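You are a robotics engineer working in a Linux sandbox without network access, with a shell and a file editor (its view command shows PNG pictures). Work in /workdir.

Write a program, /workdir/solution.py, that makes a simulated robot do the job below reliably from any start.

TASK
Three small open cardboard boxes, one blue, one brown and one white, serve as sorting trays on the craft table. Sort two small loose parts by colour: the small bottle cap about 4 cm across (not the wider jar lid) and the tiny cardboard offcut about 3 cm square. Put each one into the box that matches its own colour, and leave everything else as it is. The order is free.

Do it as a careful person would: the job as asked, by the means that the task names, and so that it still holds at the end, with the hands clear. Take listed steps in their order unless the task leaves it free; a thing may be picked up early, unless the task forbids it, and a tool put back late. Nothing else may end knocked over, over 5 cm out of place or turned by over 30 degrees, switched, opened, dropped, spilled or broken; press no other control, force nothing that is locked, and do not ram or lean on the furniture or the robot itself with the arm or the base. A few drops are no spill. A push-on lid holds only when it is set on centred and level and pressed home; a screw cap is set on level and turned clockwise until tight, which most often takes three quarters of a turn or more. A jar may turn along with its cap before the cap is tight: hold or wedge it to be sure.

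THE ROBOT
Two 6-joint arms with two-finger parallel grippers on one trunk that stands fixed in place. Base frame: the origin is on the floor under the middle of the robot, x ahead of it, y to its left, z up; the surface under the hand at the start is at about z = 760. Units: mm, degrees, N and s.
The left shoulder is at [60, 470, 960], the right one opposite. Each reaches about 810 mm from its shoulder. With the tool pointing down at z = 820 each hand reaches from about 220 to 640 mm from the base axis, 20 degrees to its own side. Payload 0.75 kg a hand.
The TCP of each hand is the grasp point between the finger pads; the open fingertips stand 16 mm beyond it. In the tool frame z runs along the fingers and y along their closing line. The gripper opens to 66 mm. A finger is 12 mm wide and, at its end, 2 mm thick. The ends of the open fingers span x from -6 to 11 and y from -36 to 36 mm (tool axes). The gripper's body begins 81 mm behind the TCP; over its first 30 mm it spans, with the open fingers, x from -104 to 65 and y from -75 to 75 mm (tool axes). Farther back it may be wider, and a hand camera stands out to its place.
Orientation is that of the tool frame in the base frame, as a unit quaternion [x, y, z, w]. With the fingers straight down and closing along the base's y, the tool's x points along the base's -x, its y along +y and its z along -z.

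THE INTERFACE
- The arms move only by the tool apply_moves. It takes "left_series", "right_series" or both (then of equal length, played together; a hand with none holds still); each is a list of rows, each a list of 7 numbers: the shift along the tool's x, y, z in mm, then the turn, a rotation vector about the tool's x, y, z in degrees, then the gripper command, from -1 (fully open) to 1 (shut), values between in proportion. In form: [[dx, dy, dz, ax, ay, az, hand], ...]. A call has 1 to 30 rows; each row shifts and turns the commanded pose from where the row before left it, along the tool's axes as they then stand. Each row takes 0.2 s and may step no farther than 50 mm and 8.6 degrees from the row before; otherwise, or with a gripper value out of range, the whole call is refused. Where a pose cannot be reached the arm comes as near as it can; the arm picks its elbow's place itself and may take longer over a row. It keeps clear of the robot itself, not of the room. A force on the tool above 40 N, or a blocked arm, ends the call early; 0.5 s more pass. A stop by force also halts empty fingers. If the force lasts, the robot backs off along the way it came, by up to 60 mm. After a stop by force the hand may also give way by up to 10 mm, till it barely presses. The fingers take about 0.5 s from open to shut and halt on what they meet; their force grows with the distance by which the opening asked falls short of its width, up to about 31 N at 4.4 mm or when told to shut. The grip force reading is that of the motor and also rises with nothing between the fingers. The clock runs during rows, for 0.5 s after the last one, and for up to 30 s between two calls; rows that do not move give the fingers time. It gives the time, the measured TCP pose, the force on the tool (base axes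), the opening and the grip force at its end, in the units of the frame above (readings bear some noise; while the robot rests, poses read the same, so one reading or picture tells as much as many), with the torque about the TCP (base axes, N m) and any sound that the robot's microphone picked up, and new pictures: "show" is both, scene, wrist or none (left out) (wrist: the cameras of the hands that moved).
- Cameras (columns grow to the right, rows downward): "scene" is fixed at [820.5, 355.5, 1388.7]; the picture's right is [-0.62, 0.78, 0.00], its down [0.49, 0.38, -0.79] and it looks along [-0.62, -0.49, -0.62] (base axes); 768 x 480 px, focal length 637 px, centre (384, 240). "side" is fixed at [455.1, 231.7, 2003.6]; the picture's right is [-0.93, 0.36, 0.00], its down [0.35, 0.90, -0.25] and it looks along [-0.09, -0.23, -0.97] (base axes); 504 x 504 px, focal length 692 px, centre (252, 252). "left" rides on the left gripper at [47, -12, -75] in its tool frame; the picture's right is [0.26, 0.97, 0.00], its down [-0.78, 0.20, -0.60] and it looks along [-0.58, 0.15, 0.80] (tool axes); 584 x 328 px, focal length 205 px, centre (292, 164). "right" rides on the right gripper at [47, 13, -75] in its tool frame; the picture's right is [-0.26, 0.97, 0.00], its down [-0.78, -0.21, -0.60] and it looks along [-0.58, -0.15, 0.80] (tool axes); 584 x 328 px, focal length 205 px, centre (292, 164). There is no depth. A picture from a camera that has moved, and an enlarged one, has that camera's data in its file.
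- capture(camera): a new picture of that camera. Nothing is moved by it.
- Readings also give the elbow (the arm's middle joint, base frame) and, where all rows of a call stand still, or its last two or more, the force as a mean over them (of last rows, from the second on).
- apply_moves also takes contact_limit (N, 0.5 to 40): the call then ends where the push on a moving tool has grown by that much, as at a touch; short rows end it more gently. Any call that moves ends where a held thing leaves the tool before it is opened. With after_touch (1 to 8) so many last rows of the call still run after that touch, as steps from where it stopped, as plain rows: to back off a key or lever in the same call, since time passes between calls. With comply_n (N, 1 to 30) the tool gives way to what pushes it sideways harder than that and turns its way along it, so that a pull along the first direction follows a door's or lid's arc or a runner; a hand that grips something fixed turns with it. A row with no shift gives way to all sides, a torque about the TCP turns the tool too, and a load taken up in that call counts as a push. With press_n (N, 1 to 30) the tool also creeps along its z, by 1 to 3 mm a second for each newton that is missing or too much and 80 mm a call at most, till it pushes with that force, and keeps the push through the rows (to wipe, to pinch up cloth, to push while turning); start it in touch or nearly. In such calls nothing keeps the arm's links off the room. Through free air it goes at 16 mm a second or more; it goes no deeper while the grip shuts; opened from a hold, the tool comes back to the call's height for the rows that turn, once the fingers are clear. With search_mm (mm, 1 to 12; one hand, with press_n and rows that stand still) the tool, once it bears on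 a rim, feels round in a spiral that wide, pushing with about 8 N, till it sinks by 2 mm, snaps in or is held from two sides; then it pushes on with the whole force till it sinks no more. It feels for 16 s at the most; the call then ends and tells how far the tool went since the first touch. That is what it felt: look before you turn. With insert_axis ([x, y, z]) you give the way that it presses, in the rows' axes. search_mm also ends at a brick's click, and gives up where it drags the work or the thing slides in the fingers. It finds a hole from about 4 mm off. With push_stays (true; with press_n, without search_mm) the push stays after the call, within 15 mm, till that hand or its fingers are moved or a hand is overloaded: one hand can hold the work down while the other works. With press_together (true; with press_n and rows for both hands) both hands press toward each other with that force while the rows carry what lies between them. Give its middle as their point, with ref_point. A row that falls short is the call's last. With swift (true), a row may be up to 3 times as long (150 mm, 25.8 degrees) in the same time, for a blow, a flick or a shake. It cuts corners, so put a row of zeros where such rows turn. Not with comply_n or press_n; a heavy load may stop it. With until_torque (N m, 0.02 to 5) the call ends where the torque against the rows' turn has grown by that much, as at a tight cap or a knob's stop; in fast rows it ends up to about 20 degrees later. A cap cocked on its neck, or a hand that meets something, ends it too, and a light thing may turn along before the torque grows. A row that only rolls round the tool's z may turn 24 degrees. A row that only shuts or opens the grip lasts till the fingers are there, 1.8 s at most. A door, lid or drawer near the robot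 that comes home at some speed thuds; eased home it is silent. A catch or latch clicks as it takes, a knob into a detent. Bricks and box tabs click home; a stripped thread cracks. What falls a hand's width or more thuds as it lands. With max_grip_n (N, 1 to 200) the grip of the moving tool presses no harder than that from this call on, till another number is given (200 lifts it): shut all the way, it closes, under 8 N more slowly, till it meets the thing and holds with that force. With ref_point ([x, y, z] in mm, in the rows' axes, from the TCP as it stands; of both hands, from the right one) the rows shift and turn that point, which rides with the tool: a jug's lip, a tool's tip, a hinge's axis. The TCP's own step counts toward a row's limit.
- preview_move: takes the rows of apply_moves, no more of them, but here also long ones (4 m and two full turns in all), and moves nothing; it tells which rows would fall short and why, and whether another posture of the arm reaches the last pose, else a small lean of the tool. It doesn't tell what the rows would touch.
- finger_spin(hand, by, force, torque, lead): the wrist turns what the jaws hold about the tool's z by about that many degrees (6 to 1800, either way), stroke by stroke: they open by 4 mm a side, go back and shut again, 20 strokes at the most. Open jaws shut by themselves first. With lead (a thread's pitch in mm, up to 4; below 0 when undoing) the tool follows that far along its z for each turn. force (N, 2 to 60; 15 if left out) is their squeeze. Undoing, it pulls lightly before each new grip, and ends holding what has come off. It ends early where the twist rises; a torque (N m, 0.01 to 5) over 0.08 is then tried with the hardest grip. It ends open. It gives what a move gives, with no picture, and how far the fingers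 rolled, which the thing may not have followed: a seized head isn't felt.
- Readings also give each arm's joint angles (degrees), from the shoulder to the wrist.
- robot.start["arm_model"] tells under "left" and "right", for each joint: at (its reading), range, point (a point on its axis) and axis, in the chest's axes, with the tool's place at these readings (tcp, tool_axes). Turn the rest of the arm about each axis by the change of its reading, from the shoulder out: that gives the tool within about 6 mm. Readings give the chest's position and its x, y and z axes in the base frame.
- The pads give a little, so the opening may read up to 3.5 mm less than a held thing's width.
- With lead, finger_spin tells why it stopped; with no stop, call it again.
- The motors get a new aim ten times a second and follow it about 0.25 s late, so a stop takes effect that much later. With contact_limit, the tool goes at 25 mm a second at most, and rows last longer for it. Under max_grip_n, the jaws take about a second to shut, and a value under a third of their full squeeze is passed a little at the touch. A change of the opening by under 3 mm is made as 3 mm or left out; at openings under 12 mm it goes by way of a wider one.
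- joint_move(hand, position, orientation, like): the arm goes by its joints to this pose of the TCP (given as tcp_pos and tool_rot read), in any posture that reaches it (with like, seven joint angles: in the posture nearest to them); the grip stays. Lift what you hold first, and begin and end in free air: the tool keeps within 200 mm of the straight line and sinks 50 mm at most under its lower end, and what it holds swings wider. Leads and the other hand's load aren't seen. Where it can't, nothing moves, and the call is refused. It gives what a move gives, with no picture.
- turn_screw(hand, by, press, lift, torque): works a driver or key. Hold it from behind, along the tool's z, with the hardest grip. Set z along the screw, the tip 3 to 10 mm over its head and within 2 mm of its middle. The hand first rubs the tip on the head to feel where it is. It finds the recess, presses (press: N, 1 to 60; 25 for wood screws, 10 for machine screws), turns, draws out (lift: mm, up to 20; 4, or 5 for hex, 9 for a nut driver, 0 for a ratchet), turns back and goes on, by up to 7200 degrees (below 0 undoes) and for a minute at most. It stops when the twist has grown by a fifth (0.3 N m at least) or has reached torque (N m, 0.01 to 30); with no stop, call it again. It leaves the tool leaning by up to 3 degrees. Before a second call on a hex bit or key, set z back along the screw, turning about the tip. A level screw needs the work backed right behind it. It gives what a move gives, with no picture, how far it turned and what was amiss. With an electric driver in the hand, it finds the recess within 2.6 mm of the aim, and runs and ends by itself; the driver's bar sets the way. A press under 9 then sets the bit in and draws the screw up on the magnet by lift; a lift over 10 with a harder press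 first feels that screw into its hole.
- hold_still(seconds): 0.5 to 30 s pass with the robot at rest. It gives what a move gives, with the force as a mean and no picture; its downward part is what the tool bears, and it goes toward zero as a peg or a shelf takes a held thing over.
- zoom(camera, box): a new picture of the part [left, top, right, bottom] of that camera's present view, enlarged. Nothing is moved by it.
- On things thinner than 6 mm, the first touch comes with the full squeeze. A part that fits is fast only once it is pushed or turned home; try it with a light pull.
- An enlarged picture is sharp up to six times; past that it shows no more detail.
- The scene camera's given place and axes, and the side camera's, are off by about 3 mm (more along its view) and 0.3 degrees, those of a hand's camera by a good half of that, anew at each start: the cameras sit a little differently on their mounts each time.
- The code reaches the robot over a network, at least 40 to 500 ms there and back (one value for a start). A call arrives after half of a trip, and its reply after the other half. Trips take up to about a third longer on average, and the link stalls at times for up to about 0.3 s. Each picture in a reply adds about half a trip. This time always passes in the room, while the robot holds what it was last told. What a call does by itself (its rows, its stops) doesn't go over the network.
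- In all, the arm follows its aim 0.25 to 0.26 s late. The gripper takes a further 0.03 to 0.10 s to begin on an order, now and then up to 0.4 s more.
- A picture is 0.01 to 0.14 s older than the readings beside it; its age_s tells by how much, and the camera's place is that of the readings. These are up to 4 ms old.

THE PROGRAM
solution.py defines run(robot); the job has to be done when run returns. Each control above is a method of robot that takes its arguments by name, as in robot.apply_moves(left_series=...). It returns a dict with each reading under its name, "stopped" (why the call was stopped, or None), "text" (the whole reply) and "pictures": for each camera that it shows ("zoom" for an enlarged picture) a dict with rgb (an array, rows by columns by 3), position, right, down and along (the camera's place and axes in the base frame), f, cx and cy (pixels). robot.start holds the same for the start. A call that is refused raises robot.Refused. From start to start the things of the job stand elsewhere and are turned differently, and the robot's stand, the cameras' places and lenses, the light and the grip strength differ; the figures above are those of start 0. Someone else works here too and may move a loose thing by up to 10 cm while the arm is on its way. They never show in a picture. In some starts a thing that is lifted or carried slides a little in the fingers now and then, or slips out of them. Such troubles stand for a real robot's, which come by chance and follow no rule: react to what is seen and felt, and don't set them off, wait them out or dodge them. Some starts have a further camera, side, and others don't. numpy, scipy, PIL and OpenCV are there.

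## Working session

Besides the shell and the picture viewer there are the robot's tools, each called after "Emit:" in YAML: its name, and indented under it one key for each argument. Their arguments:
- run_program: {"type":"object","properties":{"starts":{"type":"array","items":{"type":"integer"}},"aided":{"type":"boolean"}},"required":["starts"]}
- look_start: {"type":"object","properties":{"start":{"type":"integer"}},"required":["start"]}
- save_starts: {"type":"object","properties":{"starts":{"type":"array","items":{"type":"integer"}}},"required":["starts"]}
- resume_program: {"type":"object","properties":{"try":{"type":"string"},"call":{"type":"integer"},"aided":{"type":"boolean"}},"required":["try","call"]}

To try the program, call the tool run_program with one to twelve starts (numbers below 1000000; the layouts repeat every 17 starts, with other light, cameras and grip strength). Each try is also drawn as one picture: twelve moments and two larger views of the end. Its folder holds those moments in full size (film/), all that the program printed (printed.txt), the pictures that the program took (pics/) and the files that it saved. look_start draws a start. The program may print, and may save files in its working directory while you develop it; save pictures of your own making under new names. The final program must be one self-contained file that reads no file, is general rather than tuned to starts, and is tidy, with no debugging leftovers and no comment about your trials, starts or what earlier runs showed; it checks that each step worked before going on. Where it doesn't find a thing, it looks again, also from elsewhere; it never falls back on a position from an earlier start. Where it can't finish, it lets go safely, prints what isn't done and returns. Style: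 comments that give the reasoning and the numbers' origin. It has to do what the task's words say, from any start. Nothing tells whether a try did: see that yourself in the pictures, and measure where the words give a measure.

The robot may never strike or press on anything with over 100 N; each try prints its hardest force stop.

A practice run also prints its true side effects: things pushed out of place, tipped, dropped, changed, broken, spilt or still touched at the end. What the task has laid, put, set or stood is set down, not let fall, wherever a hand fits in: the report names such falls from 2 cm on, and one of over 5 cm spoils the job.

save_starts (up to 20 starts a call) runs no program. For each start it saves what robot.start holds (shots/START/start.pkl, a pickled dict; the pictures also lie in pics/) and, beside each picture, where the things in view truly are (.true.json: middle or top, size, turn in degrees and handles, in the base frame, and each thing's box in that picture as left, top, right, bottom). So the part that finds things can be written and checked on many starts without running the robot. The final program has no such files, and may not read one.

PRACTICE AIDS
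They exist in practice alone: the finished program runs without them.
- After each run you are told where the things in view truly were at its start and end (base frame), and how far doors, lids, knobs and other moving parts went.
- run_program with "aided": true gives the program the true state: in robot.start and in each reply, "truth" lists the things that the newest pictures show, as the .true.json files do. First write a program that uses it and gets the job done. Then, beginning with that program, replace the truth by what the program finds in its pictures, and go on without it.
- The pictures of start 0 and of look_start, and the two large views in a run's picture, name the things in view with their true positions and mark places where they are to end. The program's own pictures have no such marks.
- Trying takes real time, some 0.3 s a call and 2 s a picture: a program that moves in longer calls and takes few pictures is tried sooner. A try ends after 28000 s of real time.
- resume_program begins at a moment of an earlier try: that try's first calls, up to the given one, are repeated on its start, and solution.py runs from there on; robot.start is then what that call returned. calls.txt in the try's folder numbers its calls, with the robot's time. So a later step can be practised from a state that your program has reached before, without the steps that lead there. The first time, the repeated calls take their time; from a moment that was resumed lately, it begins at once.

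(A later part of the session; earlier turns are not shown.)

View /workdir/dev/moved_check.png

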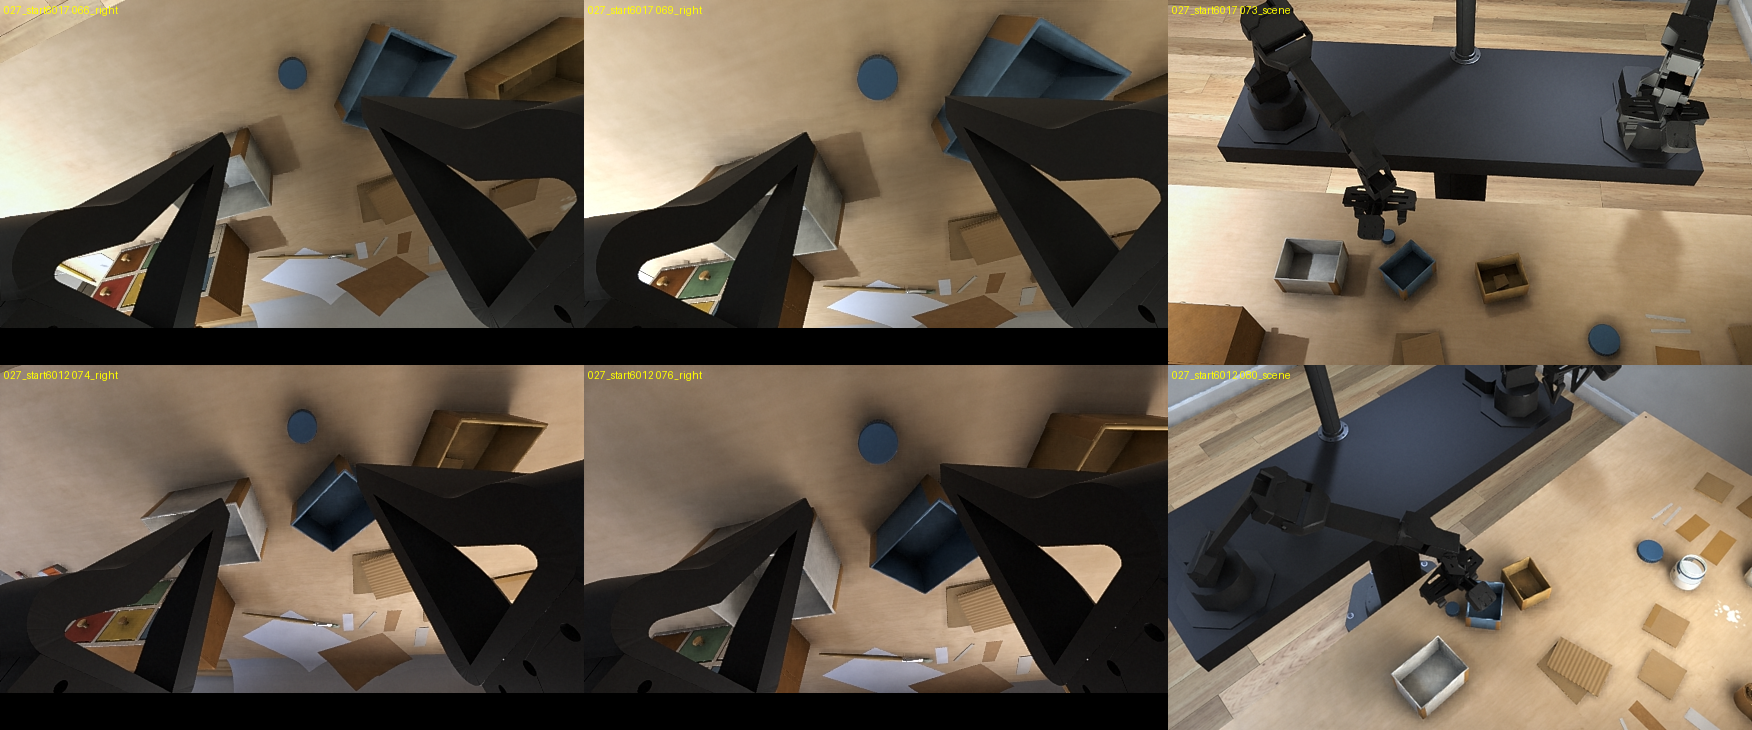

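Emit:
run_program:
  starts: [340018,700979,153003,28411,96127,187654,264019,419873,538201,647390,873456,955512]

```text
start 340018: the program ran to its end; ended at 210 s after 121 calls; force stops 0; side effects: none; picture: runs/028_start340018/film.png
truly, at the start (base frame, mm): lid middle [320.0, -100.0, 768.0], turned -90.0 degrees; blue cardboard box middle [537.0, -152.0, 785.0], turned 103.0 degrees; cardboard offcut middle [424.0, -25.0, 762.0], turned -99.0 degrees; brown cardboard box middle [433.0, 166.0, 785.0], turned -88.0 degrees; white cardboard box middle [420.0, -250.0, 795.0], turned -90.0 degrees; blue cardboard drawer middle [607.0, -376.0, 852.0], slid to 0.0 (shut 0.0, open 82.0); white cardboard drawer middle [607.0, -376.0, 787.0], slid to 0.0 (shut 0.0, open 82.0); ribbed cardboard piece middle [612.0, 17.0, 766.0], turned -165.0 degrees; smooth cardboard piece middle [604.0, -9.0, 762.0], turned 179.0 degrees; lid middle [535.0, 385.0, 767.0], turned -90.0 degrees; yellow cardboard drawer middle [607.0, -465.0, 852.0], slid to 0.0 (shut 0.0, open 82.0); cardboard drawer organiser middle [615.0, -465.0, 829.0], turned -90.0 degrees; green cardboard drawer middle [607.0, -465.0, 787.0], slid to 0.0 (shut 0.0, open 82.0); taped cardboard square middle [684.0, 244.0, 762.0], turned -167.0 degrees
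truly, at the end (base frame, mm): lid middle [540.0, -151.0, 772.0], turned -77.0 degrees; blue cardboard box middle [541.0, -149.0, 785.0], turned 103.0 degrees; cardboard offcut middle [436.0, 166.0, 766.0], turned -177.0 degrees; brown cardboard box middle [432.0, 169.0, 785.0], turned -88.0 degrees; white cardboard box middle [420.0, -250.0, 795.0], turned -90.0 degrees; blue cardboard drawer middle [607.0, -376.0, 852.0], slid to 0.0 (shut 0.0, open 82.0); lid middle [535.0, 385.0, 767.0], turned -90.0 degrees; yellow cardboard drawer middle [607.0, -465.0, 852.0], slid to 0.0 (shut 0.0, open 82.0); narrow card strip middle [477.0, 524.0, 761.0], turned -94.0 degrees; narrow card strip middle [505.0, 530.0, 761.0], turned -87.0 degrees; cardboard drawer organiser middle [615.0, -465.0, 829.0], turned -90.0 degrees; white cardboard drawer middle [607.0, -376.0, 787.0], slid to 0.0 (shut 0.0, open 82.0); red cardboard drawer middle [607.0, -555.0, 852.0], slid to 0.0 (shut 0.0, open 82.0); green cardboard drawer middle [607.0, -465.0, 787.0], slid to 0.0 (shut 0.0, open 82.0); gummed tape strip middle [565.0, 535.0, 761.0], its own corners [[543.0, 581.0, 763.0], [539.0, 491.0, 763.0], [587.0, 489.0, 763.0], [591.0, 579.0, 763.0]], 100% lying open; glue jar middle [640.0, 385.0, 794.0], turned -90.0 degrees
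truly, parts that move: blue cardboard drawer slides from 0 (shut) to 82 (open) mm: 0 at the start, 0 to 0 on the way, 0 at the end; white cardboard drawer slides from 0 (shut) to 82 (open) mm: 0 at the start, 0 to 0 on the way, 0 at the end; yellow cardboard drawer slides from 0 (shut) to 82 (open) mm: 0 at the start, 0 to 0 on the way, 0 at the end; green cardboard drawer slides from 0 (shut) to 82 (open) mm: 0 at the start, 0 to 0 on the way, 0 at the end; red cardboard drawer slides from 0 (shut) to 82 (open) mm: 0 at the start, 0 to 0 on the way, 0 at the end
The offcut is in the brown box.
The cap is in the blue box.

start 700979: the program ran to its end; ended at 178 s after 105 calls; force stops 0; side effects: none; picture: runs/028_start700979/film.png
truly, at the start (base frame, mm): lid middle [320.0, -100.0, 768.0], turned -90.0 degrees; blue cardboard box middle [537.0, -152.0, 785.0], turned 103.0 degrees; cardboard offcut middle [424.0, -25.0, 762.0], turned -99.0 degrees; brown cardboard box middle [433.0, 166.0, 785.0], turned -88.0 degrees; white cardboard box middle [420.0, -250.0, 795.0], turned -90.0 degrees; smooth cardboard piece middle [604.0, -9.0, 762.0], turned 179.0 degrees; ribbed cardboard piece middle [612.0, 17.0, 766.0], turned -165.0 degrees
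truly, at the end (base frame, mm): lid middle [538.0, -154.0, 772.0], turned -76.0 degrees; blue cardboard box middle [539.0, -151.0, 785.0], turned 103.0 degrees; cardboard offcut middle [438.0, 166.0, 766.0], turned -176.0 degrees; brown cardboard box middle [432.0, 169.0, 785.0], turned -88.0 degrees; white cardboard box middle [420.0, -250.0, 795.0], turned -90.0 degrees; blue cardboard drawer middle [607.0, -376.0, 852.0], slid to 0.0 (shut 0.0, open 82.0); lid middle [535.0, 385.0, 767.0], turned -90.0 degrees; yellow cardboard drawer middle [607.0, -465.0, 852.0], slid to 0.0 (shut 0.0, open 82.0); narrow card strip middle [477.0, 524.0, 761.0], turned -94.0 degrees; narrow card strip middle [505.0, 530.0, 761.0], turned -87.0 degrees; cardboard drawer organiser middle [615.0, -465.0, 829.0], turned -90.0 degrees; red cardboard drawer middle [607.0, -555.0, 852.0], slid to 0.0 (shut 0.0, open 82.0); white cardboard drawer middle [607.0, -376.0, 787.0], slid to 0.0 (shut 0.0, open 82.0); green cardboard drawer middle [607.0, -465.0, 787.0], slid to 0.0 (shut 0.0, open 82.0); gummed tape strip middle [565.0, 535.0, 761.0], its own corners [[543.0, 581.0, 763.0], [539.0, 491.0, 763.0], [587.0, 489.0, 763.0], [591.0, 579.0, 763.0]], 100% lying open; glue jar middle [640.0, 385.0, 794.0], turned -90.0 degrees
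truly, parts that move: blue cardboard drawer slides from 0 (shut) to 82 (open) mm: 0 at the start, 0 to 0 on the way, 0 at the end; white cardboard drawer slides from 0 (shut) to 82 (open) mm: 0 at the start, 0 to 0 on the way, 0 at the end; red cardboard drawer slides from 0 (shut) to 82 (open) mm: 0 at the start, 0 to 0 on the way, 0 at the end; yellow cardboard drawer slides from 0 (shut) to 82 (open) mm: 0 at the start, 0 to 0 on the way, 0 at the end; green cardboard drawer slides from 0 (shut) to 82 (open) mm: 0 at the start, 0 to 0 on the way, 0 at the end
The offcut is in the brown box.
The cap is in the blue box.

start 153003: the program ran to its end; ended at 224 s after 124 calls; force stops 0; side effects: none; picture: runs/028_start153003/film.png
truly, at the start (base frame, mm): lid middle [320.0, -100.0, 768.0], turned -90.0 degrees; blue cardboard box middle [457.0, -98.0, 785.0], turned -67.0 degrees; cardboard offcut middle [344.0, 115.0, 762.0], turned 32.0 degrees; brown cardboard box middle [425.0, 101.0, 785.0], turned -103.0 degrees; white cardboard box middle [420.0, -250.0, 795.0], turned -90.0 degrees; lid middle [535.0, 385.0, 767.0], turned -90.0 degrees; ribbed cardboard piece middle [612.0, 17.0, 766.0], turned -165.0 degrees; glue jar middle [640.0, 385.0, 794.0], turned -90.0 degrees; smooth cardboard piece middle [604.0, -9.0, 762.0], turned 179.0 degrees; taped cardboard square middle [684.0, 244.0, 762.0], turned -167.0 degrees; blue cardboard drawer middle [607.0, -376.0, 852.0], slid to 0.0 (shut 0.0, open 82.0); narrow card strip middle [477.0, 524.0, 761.0], turned -94.0 degrees; narrow card strip middle [505.0, 530.0, 761.0], turned -87.0 degrees
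truly, at the end (base frame, mm): lid middle [457.0, -98.0, 772.0], turned -66.0 degrees; blue cardboard box middle [459.0, -96.0, 785.0], turned -66.0 degrees; cardboard offcut middle [430.0, 104.0, 766.0], turned -11.0 degrees; brown cardboard box middle [429.0, 103.0, 785.0], turned -103.0 degrees; white cardboard box middle [420.0, -250.0, 795.0], turned -90.0 degrees; lid middle [535.0, 385.0, 767.0], turned -90.0 degrees; blue cardboard drawer middle [607.0, -376.0, 852.0], slid to 0.0 (shut 0.0, open 82.0); yellow cardboard drawer middle [607.0, -465.0, 852.0], slid to 0.0 (shut 0.0, open 82.0); cardboard drawer organiser middle [615.0, -465.0, 829.0], turned -90.0 degrees; white cardboard drawer middle [607.0, -376.0, 787.0], slid to 0.0 (shut 0.0, open 82.0); red cardboard drawer middle [607.0, -555.0, 852.0], slid to 0.0 (shut 0.0, open 82.0); gummed tape strip middle [565.0, 535.0, 761.0], its own corners [[543.0, 581.0, 763.0], [539.0, 491.0, 763.0], [587.0, 489.0, 763.0], [591.0, 579.0, 763.0]], 100% lying open; green cardboard drawer middle [607.0, -465.0, 787.0], slid to 0.0 (shut 0.0, open 82.0); glue jar middle [640.0, 385.0, 794.0], turned -90.0 degrees
truly, parts that move: blue cardboard drawer slides from 0 (shut) to 82 (open) mm: 0 at the start, 0 to 0 on the way, 0 at the end; white cardboard drawer slides from 0 (shut) to 82 (open) mm: 0 at the start, 0 to 0 on the way, 0 at the end; yellow cardboard drawer slides from 0 (shut) to 82 (open) mm: 0 at the start, 0 to 0 on the way, 0 at the end; green cardboard drawer slides from 0 (shut) to 82 (open) mm: 0 at the start, 0 to 0 on the way, 0 at the end; red cardboard drawer slides from 0 (shut) to 82 (open) mm: 0 at the start, 0 to 0 on the way, 0 at the end; brown cardboard drawer slides from 0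 (shut) to 82 (open) mm: 0 at the start, 0 to 0 on the way, 0 at the end
The offcut is in the brown box.
The cap is in the blue box.

start 28411: the program ran to its end; ended at 194 s after 104 calls; force stops 0; side effects: none; picture: runs/028_start28411/film.png
truly, at the start (base frame, mm): lid middle [370.0, -150.0, 768.0], turned -90.0 degrees; blue cardboard box middle [478.0, -104.0, 785.0], turned -61.0 degrees; cardboard offcut middle [286.0, 120.0, 762.0], turned -58.0 degrees; brown cardboard box middle [458.0, 73.0, 785.0], turned 111.0 degrees; white cardboard box middle [470.0, -300.0, 795.0], turned -90.0 degrees; smooth cardboard piece middle [654.0, -59.0, 762.0], turned 179.0 degrees; ribbed cardboard piece middle [662.0, -33.0, 766.0], turned -165.0 degrees; lid middle [585.0, 335.0, 767.0], turned -90.0 degrees
truly, at the end (base frame, mm): lid middle [479.0, -103.0, 772.0], turned -61.0 degrees; blue cardboard box middle [478.0, -103.0, 785.0], turned -60.0 degrees; cardboard offcut middle [462.0, 72.0, 766.0], turned -68.0 degrees; brown cardboard box middle [458.0, 74.0, 785.0], turned 111.0 degrees; white cardboard box middle [470.0, -300.0, 795.0], turned -90.0 degrees; narrow card strip middle [527.0, 474.0, 761.0], turned -94.0 degrees; lid middle [585.0, 335.0, 767.0], turned -90.0 degrees; narrow card strip middle [555.0, 480.0, 761.0], turned -87.0 degrees; blue cardboard drawer middle [657.0, -426.0, 852.0], slid to 0.0 (shut 0.0, open 82.0); yellow cardboard drawer middle [657.0, -515.0, 852.0], slid to 0.0 (shut 0.0, open 82.0)
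truly, parts that move: yellow cardboard drawer slides from 0 (shut) to 82 (open) mm: 0 at the start, 0 to 0 on the way, 0 at the end; white cardboard drawer slides from 0 (shut) to 82 (open) mm: 0 at the start, 0 to 0 on the way, 0 at the end; blue cardboard drawer slides from 0 (shut) to 82 (open) mm: 0 at the start, 0 to 0 on the way, 0 at the end
The offcut is in the brown box.
The cap is in the blue box.

start 96127: the program ran to its end; ended at 170 s after 95 calls; force stops 0; side effects: none; picture: runs/028_start96127/film.png
truly, at the start (base frame, mm): lid middle [370.0, -150.0, 768.0], turned -90.0 degrees; blue cardboard box middle [502.0, -97.0, 785.0], turned 163.0 degrees; cardboard offcut middle [415.0, 129.0, 762.0], turned 6.0 degrees; brown cardboard box middle [433.0, 54.0, 785.0], turned -102.0 degrees; lid middle [585.0, 335.0, 767.0], turned -90.0 degrees; white cardboard box middle [470.0, -300.0, 795.0], turned -90.0 degrees; ribbed cardboard piece middle [662.0, -33.0, 766.0], turned -165.0 degrees; smooth cardboard piece middle [654.0, -59.0, 762.0], turned 179.0 degrees
truly, at the end (base frame, mm): lid middle [502.0, -96.0, 772.0], turned -26.0 degrees; blue cardboard box middle [504.0, -95.0, 785.0], turned 163.0 degrees; cardboard offcut middle [430.0, 49.0, 766.0], turned -101.0 degrees; brown cardboard box middle [434.0, 54.0, 785.0], turned -101.0 degrees; white cardboard box middle [470.0, -300.0, 795.0], turned -90.0 degrees; narrow card strip middle [527.0, 474.0, 761.0], turned -94.0 degrees; lid middle [585.0, 335.0, 767.0], turned -90.0 degrees; narrow card strip middle [555.0, 480.0, 761.0], turned -87.0 degrees; blue cardboard drawer middle [657.0, -425.0, 852.0], slid to 0.0 (shut 0.0, open 82.0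); yellow cardboard drawer middle [657.0, -515.0, 852.0], slid to 0.0 (shut 0.0, open 82.0)
truly, parts that move: blue cardboard drawer slides from 0 (shut) to 82 (open) mm: 0 at the start, 0 to 0 on the way, 0 at the end; yellow cardboard drawer slides from 0 (shut) to 82 (open) mm: 0 at the start, 0 to 0 on the way, 0 at the end; white cardboard drawer slides from 0 (shut) to 82 (open) mm: 0 at the start, 0 to 0 on the way, 0 at the end
The offcut is in the brown box.
The cap is in the blue box.

start 187654: the program ran to its end; ended at 195 s after 104 calls; force stops 0; side effects: none; picture: runs/028_start187654/film.png
truly, at the start (base frame, mm): lid middle [420.0, -100.0, 768.0], turned -90.0 degrees; blue cardboard box middle [520.0, -84.0, 785.0], turned -77.0 degrees; cardboard offcut middle [325.0, 166.0, 762.0], turned 80.0 degrees; brown cardboard box middle [552.0, 54.0, 785.0], turned -149.0 degrees; white cardboard box middle [520.0, -250.0, 795.0], turned -90.0 degrees; smooth cardboard piece middle [704.0, -9.0, 762.0], turned 179.0 degrees
truly, at the end (base frame, mm): lid middle [522.0, -85.0, 772.0], turned -77.0 degrees; blue cardboard box middle [522.0, -83.0, 785.0], turned -77.0 degrees; cardboard offcut middle [557.0, 52.0, 766.0], turned 33.0 degrees; brown cardboard box middle [543.0, 55.0, 785.0], turned -149.0 degrees; white cardboard box middle [520.0, -250.0, 795.0], turned -90.0 degrees
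truly, parts that move: blue cardboard drawer slides from 0 (shut) to 82 (open) mm: 0 at the start, 0 to 0 on the way, 0 at the end; white cardboard drawer slides from 0 (shut) to 82 (open) mm: 0 at the start, 0 to 0 on the way, 0 at the end; yellow cardboard drawer slides from 0 (shut) to 82 (open) mm: 0 at the start, 0 to 0 on the way, 0 at the end; green cardboard drawer slides from 0 (shut) to 82 (open) mm: 0 at the start, 0 to 0 on the way, 0 at the end
The offcut is in the brown box.
The cap is in the blue box.

start 264019: the program ran to its end; ended at 187 s after 107 calls; force stops 0; side effects: none; picture: runs/028_start264019/film.png
truly, at the start (base frame, mm): lid middle [370.0, -150.0, 768.0], turned -90.0 degrees; blue cardboard box middle [502.0, -97.0, 785.0], turned 163.0 degrees; cardboard offcut middle [415.0, 129.0, 762.0], turned 6.0 degrees; brown cardboard box middle [433.0, 54.0, 785.0], turned -102.0 degrees; white cardboard box middle [470.0, -300.0, 795.0], turned -90.0 degrees
truly, at the end (base frame, mm): lid middle [504.0, -95.0, 772.0], turned -17.0 degrees; blue cardboard box middle [502.0, -97.0, 785.0], turned 163.0 degrees; cardboard offcut middle [431.0, 51.0, 766.0], turned -101.0 degrees; brown cardboard box middle [435.0, 55.0, 785.0], turned -101.0 degrees; white cardboard box middle [470.0, -300.0, 795.0], turned -90.0 degrees; lid middle [585.0, 335.0, 767.0], turned -90.0 degrees; blue cardboard drawer middle [657.0, -426.0, 852.0], slid to 0.0 (shut 0.0, open 82.0); yellow cardboard drawer middle [657.0, -515.0, 852.0], slid to 0.0 (shut 0.0, open 82.0)
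truly, parts that move: blue cardboard drawer slides from 0 (shut) to 82 (open) mm: 0 at the start, 0 to 0 on the way, 0 at the end; yellow cardboard drawer slides from 0 (shut) to 82 (open) mm: 0 at the start, 0 to 0 on the way, 0 at the end; white cardboard drawer slides from 0 (shut) to 82 (open) mm: 0 at the start, 0 to 0 on the way, 0 at the end
The offcut is in the brown box.
The cap is in the blue box.

start 419873: the program ran to its end; ended at 182 s after 107 calls; force stops 0; side effects: none; picture: runs/028_start419873/film.png
truly, at the start (base frame, mm): lid middle [370.0, -50.0, 768.0], turned -90.0 degrees; blue cardboard box middle [468.0, -56.0, 785.0], turned -128.0 degrees; cardboard offcut middle [341.0, 123.0, 762.0], turned 177.0 degrees; brown cardboard box middle [482.0, 103.0, 785.0], turned 147.0 degrees; white cardboard box middle [470.0, -200.0, 795.0], turned -90.0 degrees; lid middle [585.0, 435.0, 767.0], turned -90.0 degrees; glue jar middle [690.0, 435.0, 794.0], turned -90.0 degrees; ribbed cardboard piece middle [662.0, 67.0, 766.0], turned -165.0 degrees; taped cardboard square middle [734.0, 295.0, 762.0], turned -167.0 degrees; blue cardboard drawer middle [657.0, -325.0, 852.0], slid to 0.0 (shut 0.0, open 82.0); smooth cardboard piece middle [654.0, 41.0, 762.0], turned 179.0 degrees; narrow card strip middle [527.0, 574.0, 761.0], turned -94.0 degrees; narrow card strip middle [555.0, 580.0, 761.0], turned -87.0 degrees; white cardboard drawer middle [657.0, -325.0, 787.0], slid to 0.0 (shut 0.0, open 82.0)
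truly, at the end (base frame, mm): lid middle [475.0, -52.0, 772.0], turned -114.0 degrees; blue cardboard box middle [469.0, -55.0, 785.0], turned -128.0 degrees; cardboard offcut middle [486.0, 99.0, 766.0], turned -119.0 degrees; brown cardboard box middle [481.0, 103.0, 785.0], turned 147.0 degrees; white cardboard box middle [470.0, -200.0, 795.0], turned -90.0 degrees; lid middle [585.0, 435.0, 767.0], turned -90.0 degrees; blue cardboard drawer middle [657.0, -325.0, 852.0], slid to 0.0 (shut 0.0, open 82.0); yellow cardboard drawer middle [657.0, -415.0, 852.0], slid to 0.0 (shut 0.0, open 82.0); narrow card strip middle [527.0, 574.0, 761.0], turned -94.0 degrees; red cardboard drawer middle [657.0, -505.0, 852.0], slid to 0.0 (shut 0.0, open 82.0); narrow card strip middle [555.0, 580.0, 761.0], turned -87.0 degrees; cardboard drawer organiser middle [665.0, -415.0, 829.0], turned -90.0 degrees
truly, parts that move: blue cardboard drawer slides from 0 (shut) to 82 (open) mm: 0 at the start, 0 to 0 on the way, 0 at the end; white cardboard drawer slides from 0 (shut) to 82 (open) mm: 0 at the start, 0 to 0 on the way, 0 at the end; yellow cardboard drawer slides from 0 (shut) to 82 (open) mm: 0 at the start, 0 to 0 on the way, 0 at the end; red cardboard drawer slides from 0 (shut) to 82 (open) mm: 0 at the start, 0 to 0 on the way, 0 at the end; green cardboard drawer slides from 0 (shut) to 82 (open) mm: 0 at the start, 0 to 0 on the way, 0 at the end
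The offcut is in the brown box.
The cap is in the blue box.

start 538201: the program ran to its end; ended at 176 s after 104 calls; force stops 0; side effects: none; picture: runs/028_start538201/film.png
truly, at the start (base frame, mm): lid middle [320.0, -100.0, 768.0], turned -90.0 degrees; blue cardboard box middle [484.0, -71.0, 785.0], turned -88.0 degrees; cardboard offcut middle [395.0, 10.0, 762.0], turned 91.0 degrees; brown cardboard box middle [461.0, 150.0, 785.0], turned -67.0 degrees; white cardboard box middle [420.0, -250.0, 795.0], turned -90.0 degrees; smooth cardboard piece middle [604.0, -9.0, 762.0], turned 179.0 degrees; ribbed cardboard piece middle [612.0, 17.0, 766.0], turned -165.0 degrees; blue cardboard drawer middle [607.0, -376.0, 852.0], slid to 0.0 (shut 0.0, open 82.0); lid middle [535.0, 385.0, 767.0], turned -90.0 degrees; white cardboard drawer middle [607.0, -376.0, 787.0], slid to 0.0 (shut 0.0, open 82.0); taped cardboard square middle [684.0, 244.0, 762.0], turned -167.0 degrees
truly, at the end (base frame, mm): lid middle [481.0, -71.0, 772.0], turned -87.0 degrees; blue cardboard box middle [485.0, -70.0, 785.0], turned -88.0 degrees; cardboard offcut middle [459.0, 151.0, 766.0], turned 114.0 degrees; brown cardboard box middle [459.0, 153.0, 785.0], turned -67.0 degrees; white cardboard box middle [420.0, -250.0, 795.0], turned -90.0 degrees; blue cardboard drawer middle [607.0, -376.0, 852.0], slid to 0.0 (shut 0.0, open 82.0); lid middle [535.0, 385.0, 767.0], turned -90.0 degrees; narrow card strip middle [477.0, 524.0, 761.0], turned -94.0 degrees; yellow cardboard drawer middle [607.0, -465.0, 852.0], slid to 0.0 (shut 0.0, open 82.0); narrow card strip middle [505.0, 530.0, 761.0], turned -87.0 degrees; cardboard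 drawer organiser middle [615.0, -465.0, 829.0], turned -90.0 degrees; white cardboard drawer middle [607.0, -376.0, 787.0], slid to 0.0 (shut 0.0, open 82.0); red cardboard drawer middle [607.0, -555.0, 852.0], slid to 0.0 (shut 0.0, open 82.0); green cardboard drawer middle [607.0, -465.0, 787.0], slid to 0.0 (shut 0.0, open 82.0); gummed tape strip middle [565.0, 535.0, 761.0], its own corners [[543.0, 581.0, 763.0], [539.0, 491.0, 763.0], [587.0, 489.0, 763.0], [591.0, 579.0, 763.0]], 100% lying open; glue jar middle [640.0, 385.0, 794.0], turned -90.0 degrees
truly, parts that move: blue cardboard drawer slides from 0 (shut) to 82 (open) mm: 0 at the start, 0 to 0 on the way, 0 at the end; white cardboard drawer slides from 0 (shut) to 82 (open) mm: 0 at the start, 0 to 0 on the way, 0 at the end; yellow cardboard drawer slides from 0 (shut) to 82 (open) mm: 0 at the start, 0 to 0 on the way, 0 at the end; red cardboard drawer slides from 0 (shut) to 82 (open) mm: 0 at the start, 0 to 0 on the way, 0 at the end; green cardboard drawer slides from 0 (shut) to 82 (open) mm: 0 at the start, 0 to 0 on the way, 0 at the end
The offcut is in the brown box.
The cap is in the blue box.

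start 647390: the program ran to its end; ended at 208 s after 111 calls; force stops 0; side effects: none; picture: runs/028_start647390/film.png
truly, at the start (base frame, mm): lid middle [370.0, -150.0, 768.0], turned -90.0 degrees; blue cardboard box middle [436.0, -27.0, 785.0], turned 71.0 degrees; cardboard offcut middle [305.0, -45.0, 762.0], turned -23.0 degrees; brown cardboard box middle [415.0, 126.0, 785.0], turned 137.0 degrees; white cardboard box middle [470.0, -300.0, 795.0], turned -90.0 degrees; lid middle [585.0, 335.0, 767.0], turned -90.0 degrees
truly, at the end (base frame, mm): lid middle [435.0, -17.0, 772.0], turned -108.0 degrees; blue cardboard box middle [437.0, -26.0, 785.0], turned 71.0 degrees; cardboard offcut middle [413.0, 123.0, 766.0], turned 49.0 degrees; brown cardboard box middle [419.0, 122.0, 785.0], turned 137.0 degrees; white cardboard box middle [470.0, -300.0, 795.0], turned -90.0 degrees; narrow card strip middle [527.0, 474.0, 761.0], turned -94.0 degrees; narrow card strip middle [555.0, 480.0, 761.0], turned -87.0 degrees; lid middle [585.0, 335.0, 767.0], turned -90.0 degrees; blue cardboard drawer middle [657.0, -426.0, 852.0], slid to 0.0 (shut 0.0, open 82.0); yellow cardboard drawer middle [657.0, -515.0, 852.0], slid to 0.0 (shut 0.0, open 82.0)
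truly, parts that move: blue cardboard drawer slides from 0 (shut) to 82 (open) mm: 0 at the start, 0 to 0 on the way, 0 at the end; yellow cardboard drawer slides from 0 (shut) to 82 (open) mm: 0 at the start, 0 to 0 on the way, 0 at the end; white cardboard drawer slides from 0 (shut) to 82 (open) mm: 0 at the start, 0 to 0 on the way, 0 at the end
The offcut is in the brown box.
The cap is in the blue box.

start 873456: the program ran to its end; ended at 243 s after 138 calls; force stops 0; side effects: none; picture: runs/028_start873456/film.png
truly, at the start (base frame, mm): lid middle [370.0, -150.0, 768.0], turned -90.0 degrees; blue cardboard box middle [436.0, -27.0, 785.0], turned 71.0 degrees; cardboard offcut middle [305.0, -45.0, 762.0], turned -23.0 degrees; brown cardboard box middle [415.0, 126.0, 785.0], turned 137.0 degrees; white cardboard box middle [470.0, -300.0, 795.0], turned -90.0 degrees; smooth cardboard piece middle [654.0, -59.0, 762.0], turned 179.0 degrees; ribbed cardboard piece middle [662.0, -33.0, 766.0], turned -165.0 degrees; lid middle [585.0, 335.0, 767.0], turned -90.0 degrees; blue cardboard drawer middle [657.0, -426.0, 852.0], slid to 0.0 (shut 0.0, open 82.0); white cardboard drawer middle [657.0, -426.0, 787.0], slid to 0.0 (shut 0.0, open 82.0)
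truly, at the end (base frame, mm): lid middle [436.0, -19.0, 772.0], turned -109.0 degrees; blue cardboard box middle [437.0, -25.0, 785.0], turned 71.0 degrees; cardboard offcut middle [421.0, 128.0, 766.0], turned 53.0 degrees; brown cardboard box middle [413.0, 128.0, 785.0], turned 137.0 degrees; narrow card strip middle [527.0, 474.0, 761.0], turned -94.0 degrees; lid middle [585.0, 335.0, 767.0], turned -90.0 degrees; narrow card strip middle [555.0, 480.0, 761.0], turned -87.0 degrees; white cardboard box middle [470.0, -300.0, 795.0], turned -90.0 degrees
truly, parts that move: blue cardboard drawer slides from 0 (shut) to 82 (open) mm: 0 at the start, 0 to 0 on the way, 0 at the end; white cardboard drawer slides from 0 (shut) to 82 (open) mm: 0 at the start, 0 to 0 on the way, 0 at the end; yellow cardboard drawer slides from 0 (shut) to 82 (open) mm: 0 at the start, 0 to 0 on the way, 0 at the end; green cardboard drawer slides from 0 (shut) to 82 (open) mm: 0 at the start, 0 to 0 on the way, 0 at the end; red cardboard drawer slides from 0 (shut) to 82 (open) mm: 0 at the start, 0 to 0 on the way, 0 at the end; brown cardboard drawer slides from 0 (shut) to 82 (open) mm: 0 at the start, 0 to 0 on the way, 0 at the end; moistener roller turns from 0 (shut) to 360 (open) degrees: -0 at the start, -0 to -0 on the way, -0 at the end
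The offcut is in the brown box.
The cap is in the blue box.

start 955512: the program ran to its end; ended at 177 s after 101 calls; force stops 0; side effects: none; picture: runs/028_start955512/film.png
truly, at the start (base frame, mm): lid middle [320.0, -100.0, 768.0], turned -90.0 degrees; blue cardboard box middle [469.0, -85.0, 785.0], turned 72.0 degrees; cardboard offcut middle [290.0, 115.0, 762.0], turned 94.0 degrees; brown cardboard box middle [412.0, 53.0, 785.0], turned -117.0 degrees; white cardboard box middle [420.0, -250.0, 795.0], turned -90.0 degrees; smooth cardboard piece middle [604.0, -9.0, 762.0], turned 179.0 degrees; blue cardboard drawer middle [607.0, -376.0, 852.0], slid to 0.0 (shut 0.0, open 82.0); lid middle [535.0, 385.0, 767.0], turned -90.0 degrees; ribbed cardboard piece middle [612.0, 17.0, 766.0], turned -165.0 degrees
truly, at the end (base frame, mm): lid middle [471.0, -83.0, 772.0], turned -108.0 degrees; blue cardboard box middle [469.0, -85.0, 785.0], turned 72.0 degrees; cardboard offcut middle [415.0, 55.0, 766.0], turned 63.0 degrees; brown cardboard box middle [415.0, 54.0, 785.0], turned -118.0 degrees; white cardboard box middle [420.0, -250.0, 795.0], turned -90.0 degrees; blue cardboard drawer middle [607.0, -376.0, 852.0], slid to 0.0 (shut 0.0, open 82.0); yellow cardboard drawer middle [607.0, -465.0, 852.0], slid to 0.0 (shut 0.0, open 82.0); cardboard drawer organiser middle [615.0, -465.0, 829.0], turned -90.0 degrees; red cardboard drawer middle [607.0, -555.0, 852.0], slid to 0.0 (shut 0.0, open 82.0); white cardboard drawer middle [607.0, -376.0, 787.0], slid to 0.0 (shut 0.0, open 82.0); green cardboard drawer middle [607.0, -465.0, 787.0], slid to 0.0 (shut 0.0, open 82.0); glue jar middle [640.0,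 385.0, 794.0], turned -90.0 degrees
truly, parts that move: blue cardboard drawer slides from 0 (shut) to 82 (open) mm: 0 at the start, 0 to 0 on the way, 0 at the end; yellow cardboard drawer slides from 0 (shut) to 82 (open) mm: 0 at the start, 0 to 0 on the way, 0 at the end; red cardboard drawer slides from 0 (shut) to 82 (open) mm: 0 at the start, 0 to 0 on the way, 0 at the end; white cardboard drawer slides from 0 (shut) to 82 (open) mm: 0 at the start, 0 to 0 on the way, 0 at the end; green cardboard drawer slides from 0 (shut) to 82 (open) mm: 0 at the start, 0 to 0 on the way, 0 at the end
The offcut is in the brown box.
The cap is in the blue box.
```

```bash
cd /workdir && md5sum solution.py runs/026_start6001/solution.py runs/027_start6017/solution.py runs/028_start955512/solution.py && ls runs/028_start873456/pics | grep png | tr '\n' ' '; echo; cat runs/026_*/printed.txt runs/027_*/printed.txt runs/028_*/printed.txt | sort | uniq -c; for d in runs/026_* runs/027_* runs/028_*; do echo -n "$(basename $d):$(ls $d/pics | grep -c png) "; done
```

```text
ae1805cad62f4086e5fbcffd80b80573  solution.py
ae1805cad62f4086e5fbcffd80b80573  runs/026_start6001/solution.py
ae1805cad62f4086e5fbcffd80b80573  runs/027_start6017/solution.py
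ae1805cad62f4086e5fbcffd80b80573  runs/028_start955512/solution.py
000_left.png 000_right.png 000_scene.png 000_side.png 004_scene.png 007_left.png 012_right.png 016_left.png 020_right.png 024_left.png 029_scene.png 030_left.png 036_scene.png 037_left.png 052_scene.png 053_left.png 057_scene.png 058_left.png 082_left.png 084_scene.png 087_left.png 089_left.png 093_right.png 098_left.png 101_left.png 106_right.png 109_right.png 111_right.png 114_right.png 120_scene.png 121_right.png 124_scene.png 125_right.png 135_scene.png 136_right.png 139_scene.png 140_right.png 161_right.png 163_scene.png 
      2 Setback: the blue box has been moved
     29 The cap is in the blue box.
     29 The offcut is in the brown box.
026_start6001:31 026_start6002:30 026_start6003:29 026_start6004:29 026_start6005:29 026_start6006:33 026_start6007:36 026_start6008:29 026_start6009:32 027_start6010:29 027_start6011:29 027_start6012:36 027_start6013:29 027_start6014:30 027_start6015:32 027_start6016:29 027_start6017:33 028_start153003:37 028_start187654:29 028_start264019:29 028_start28411:29 028_start340018:30 028_start419873:29 028_start538201:29 028_start647390:33 028_start700979:30 028_start873456:39 028_start955512:29 028_start96127:29 
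```

View /workdir/runs/028_start873456/film.png

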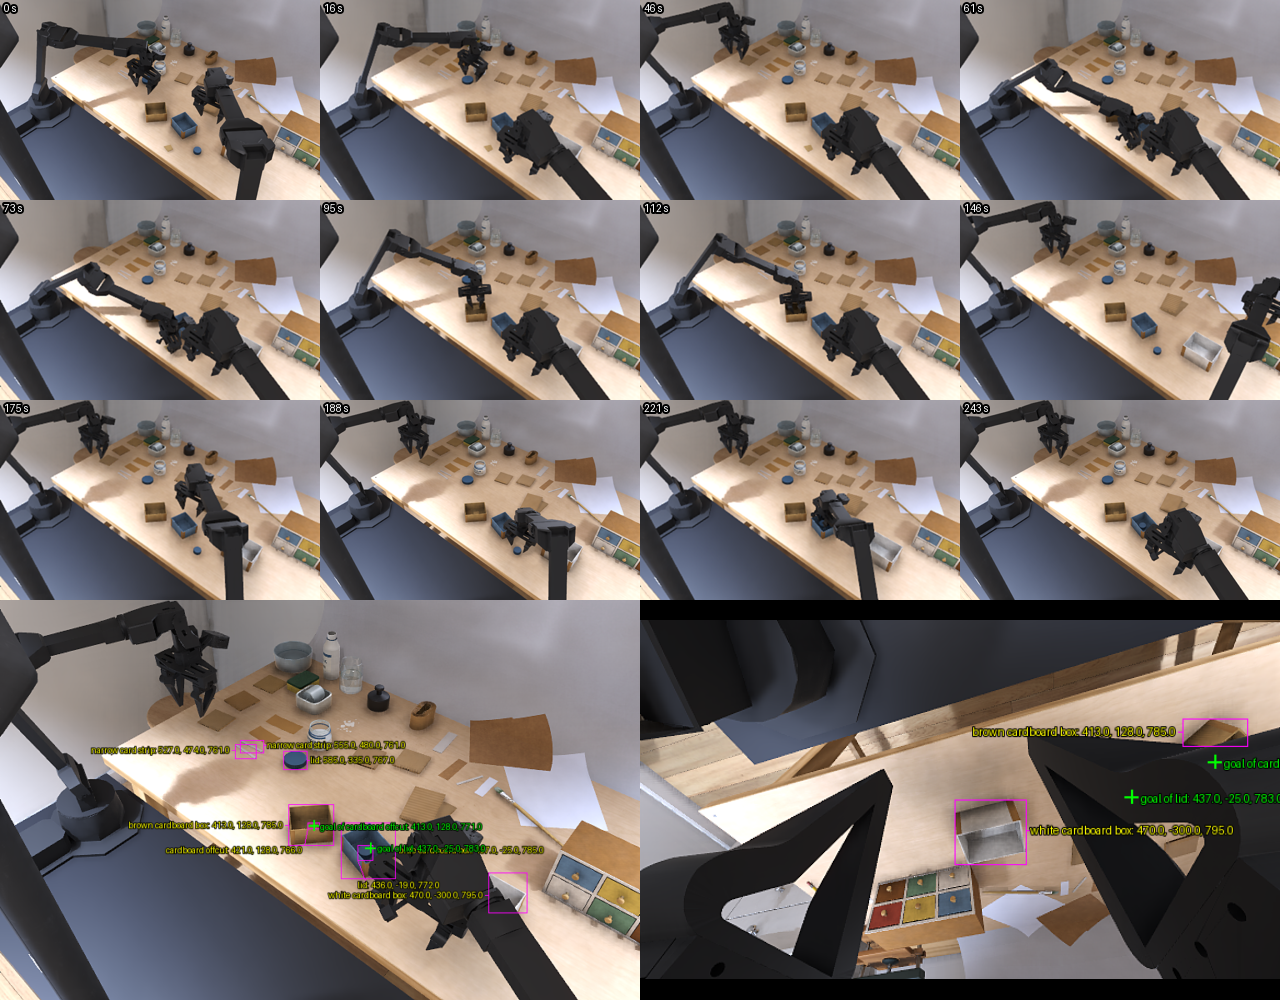

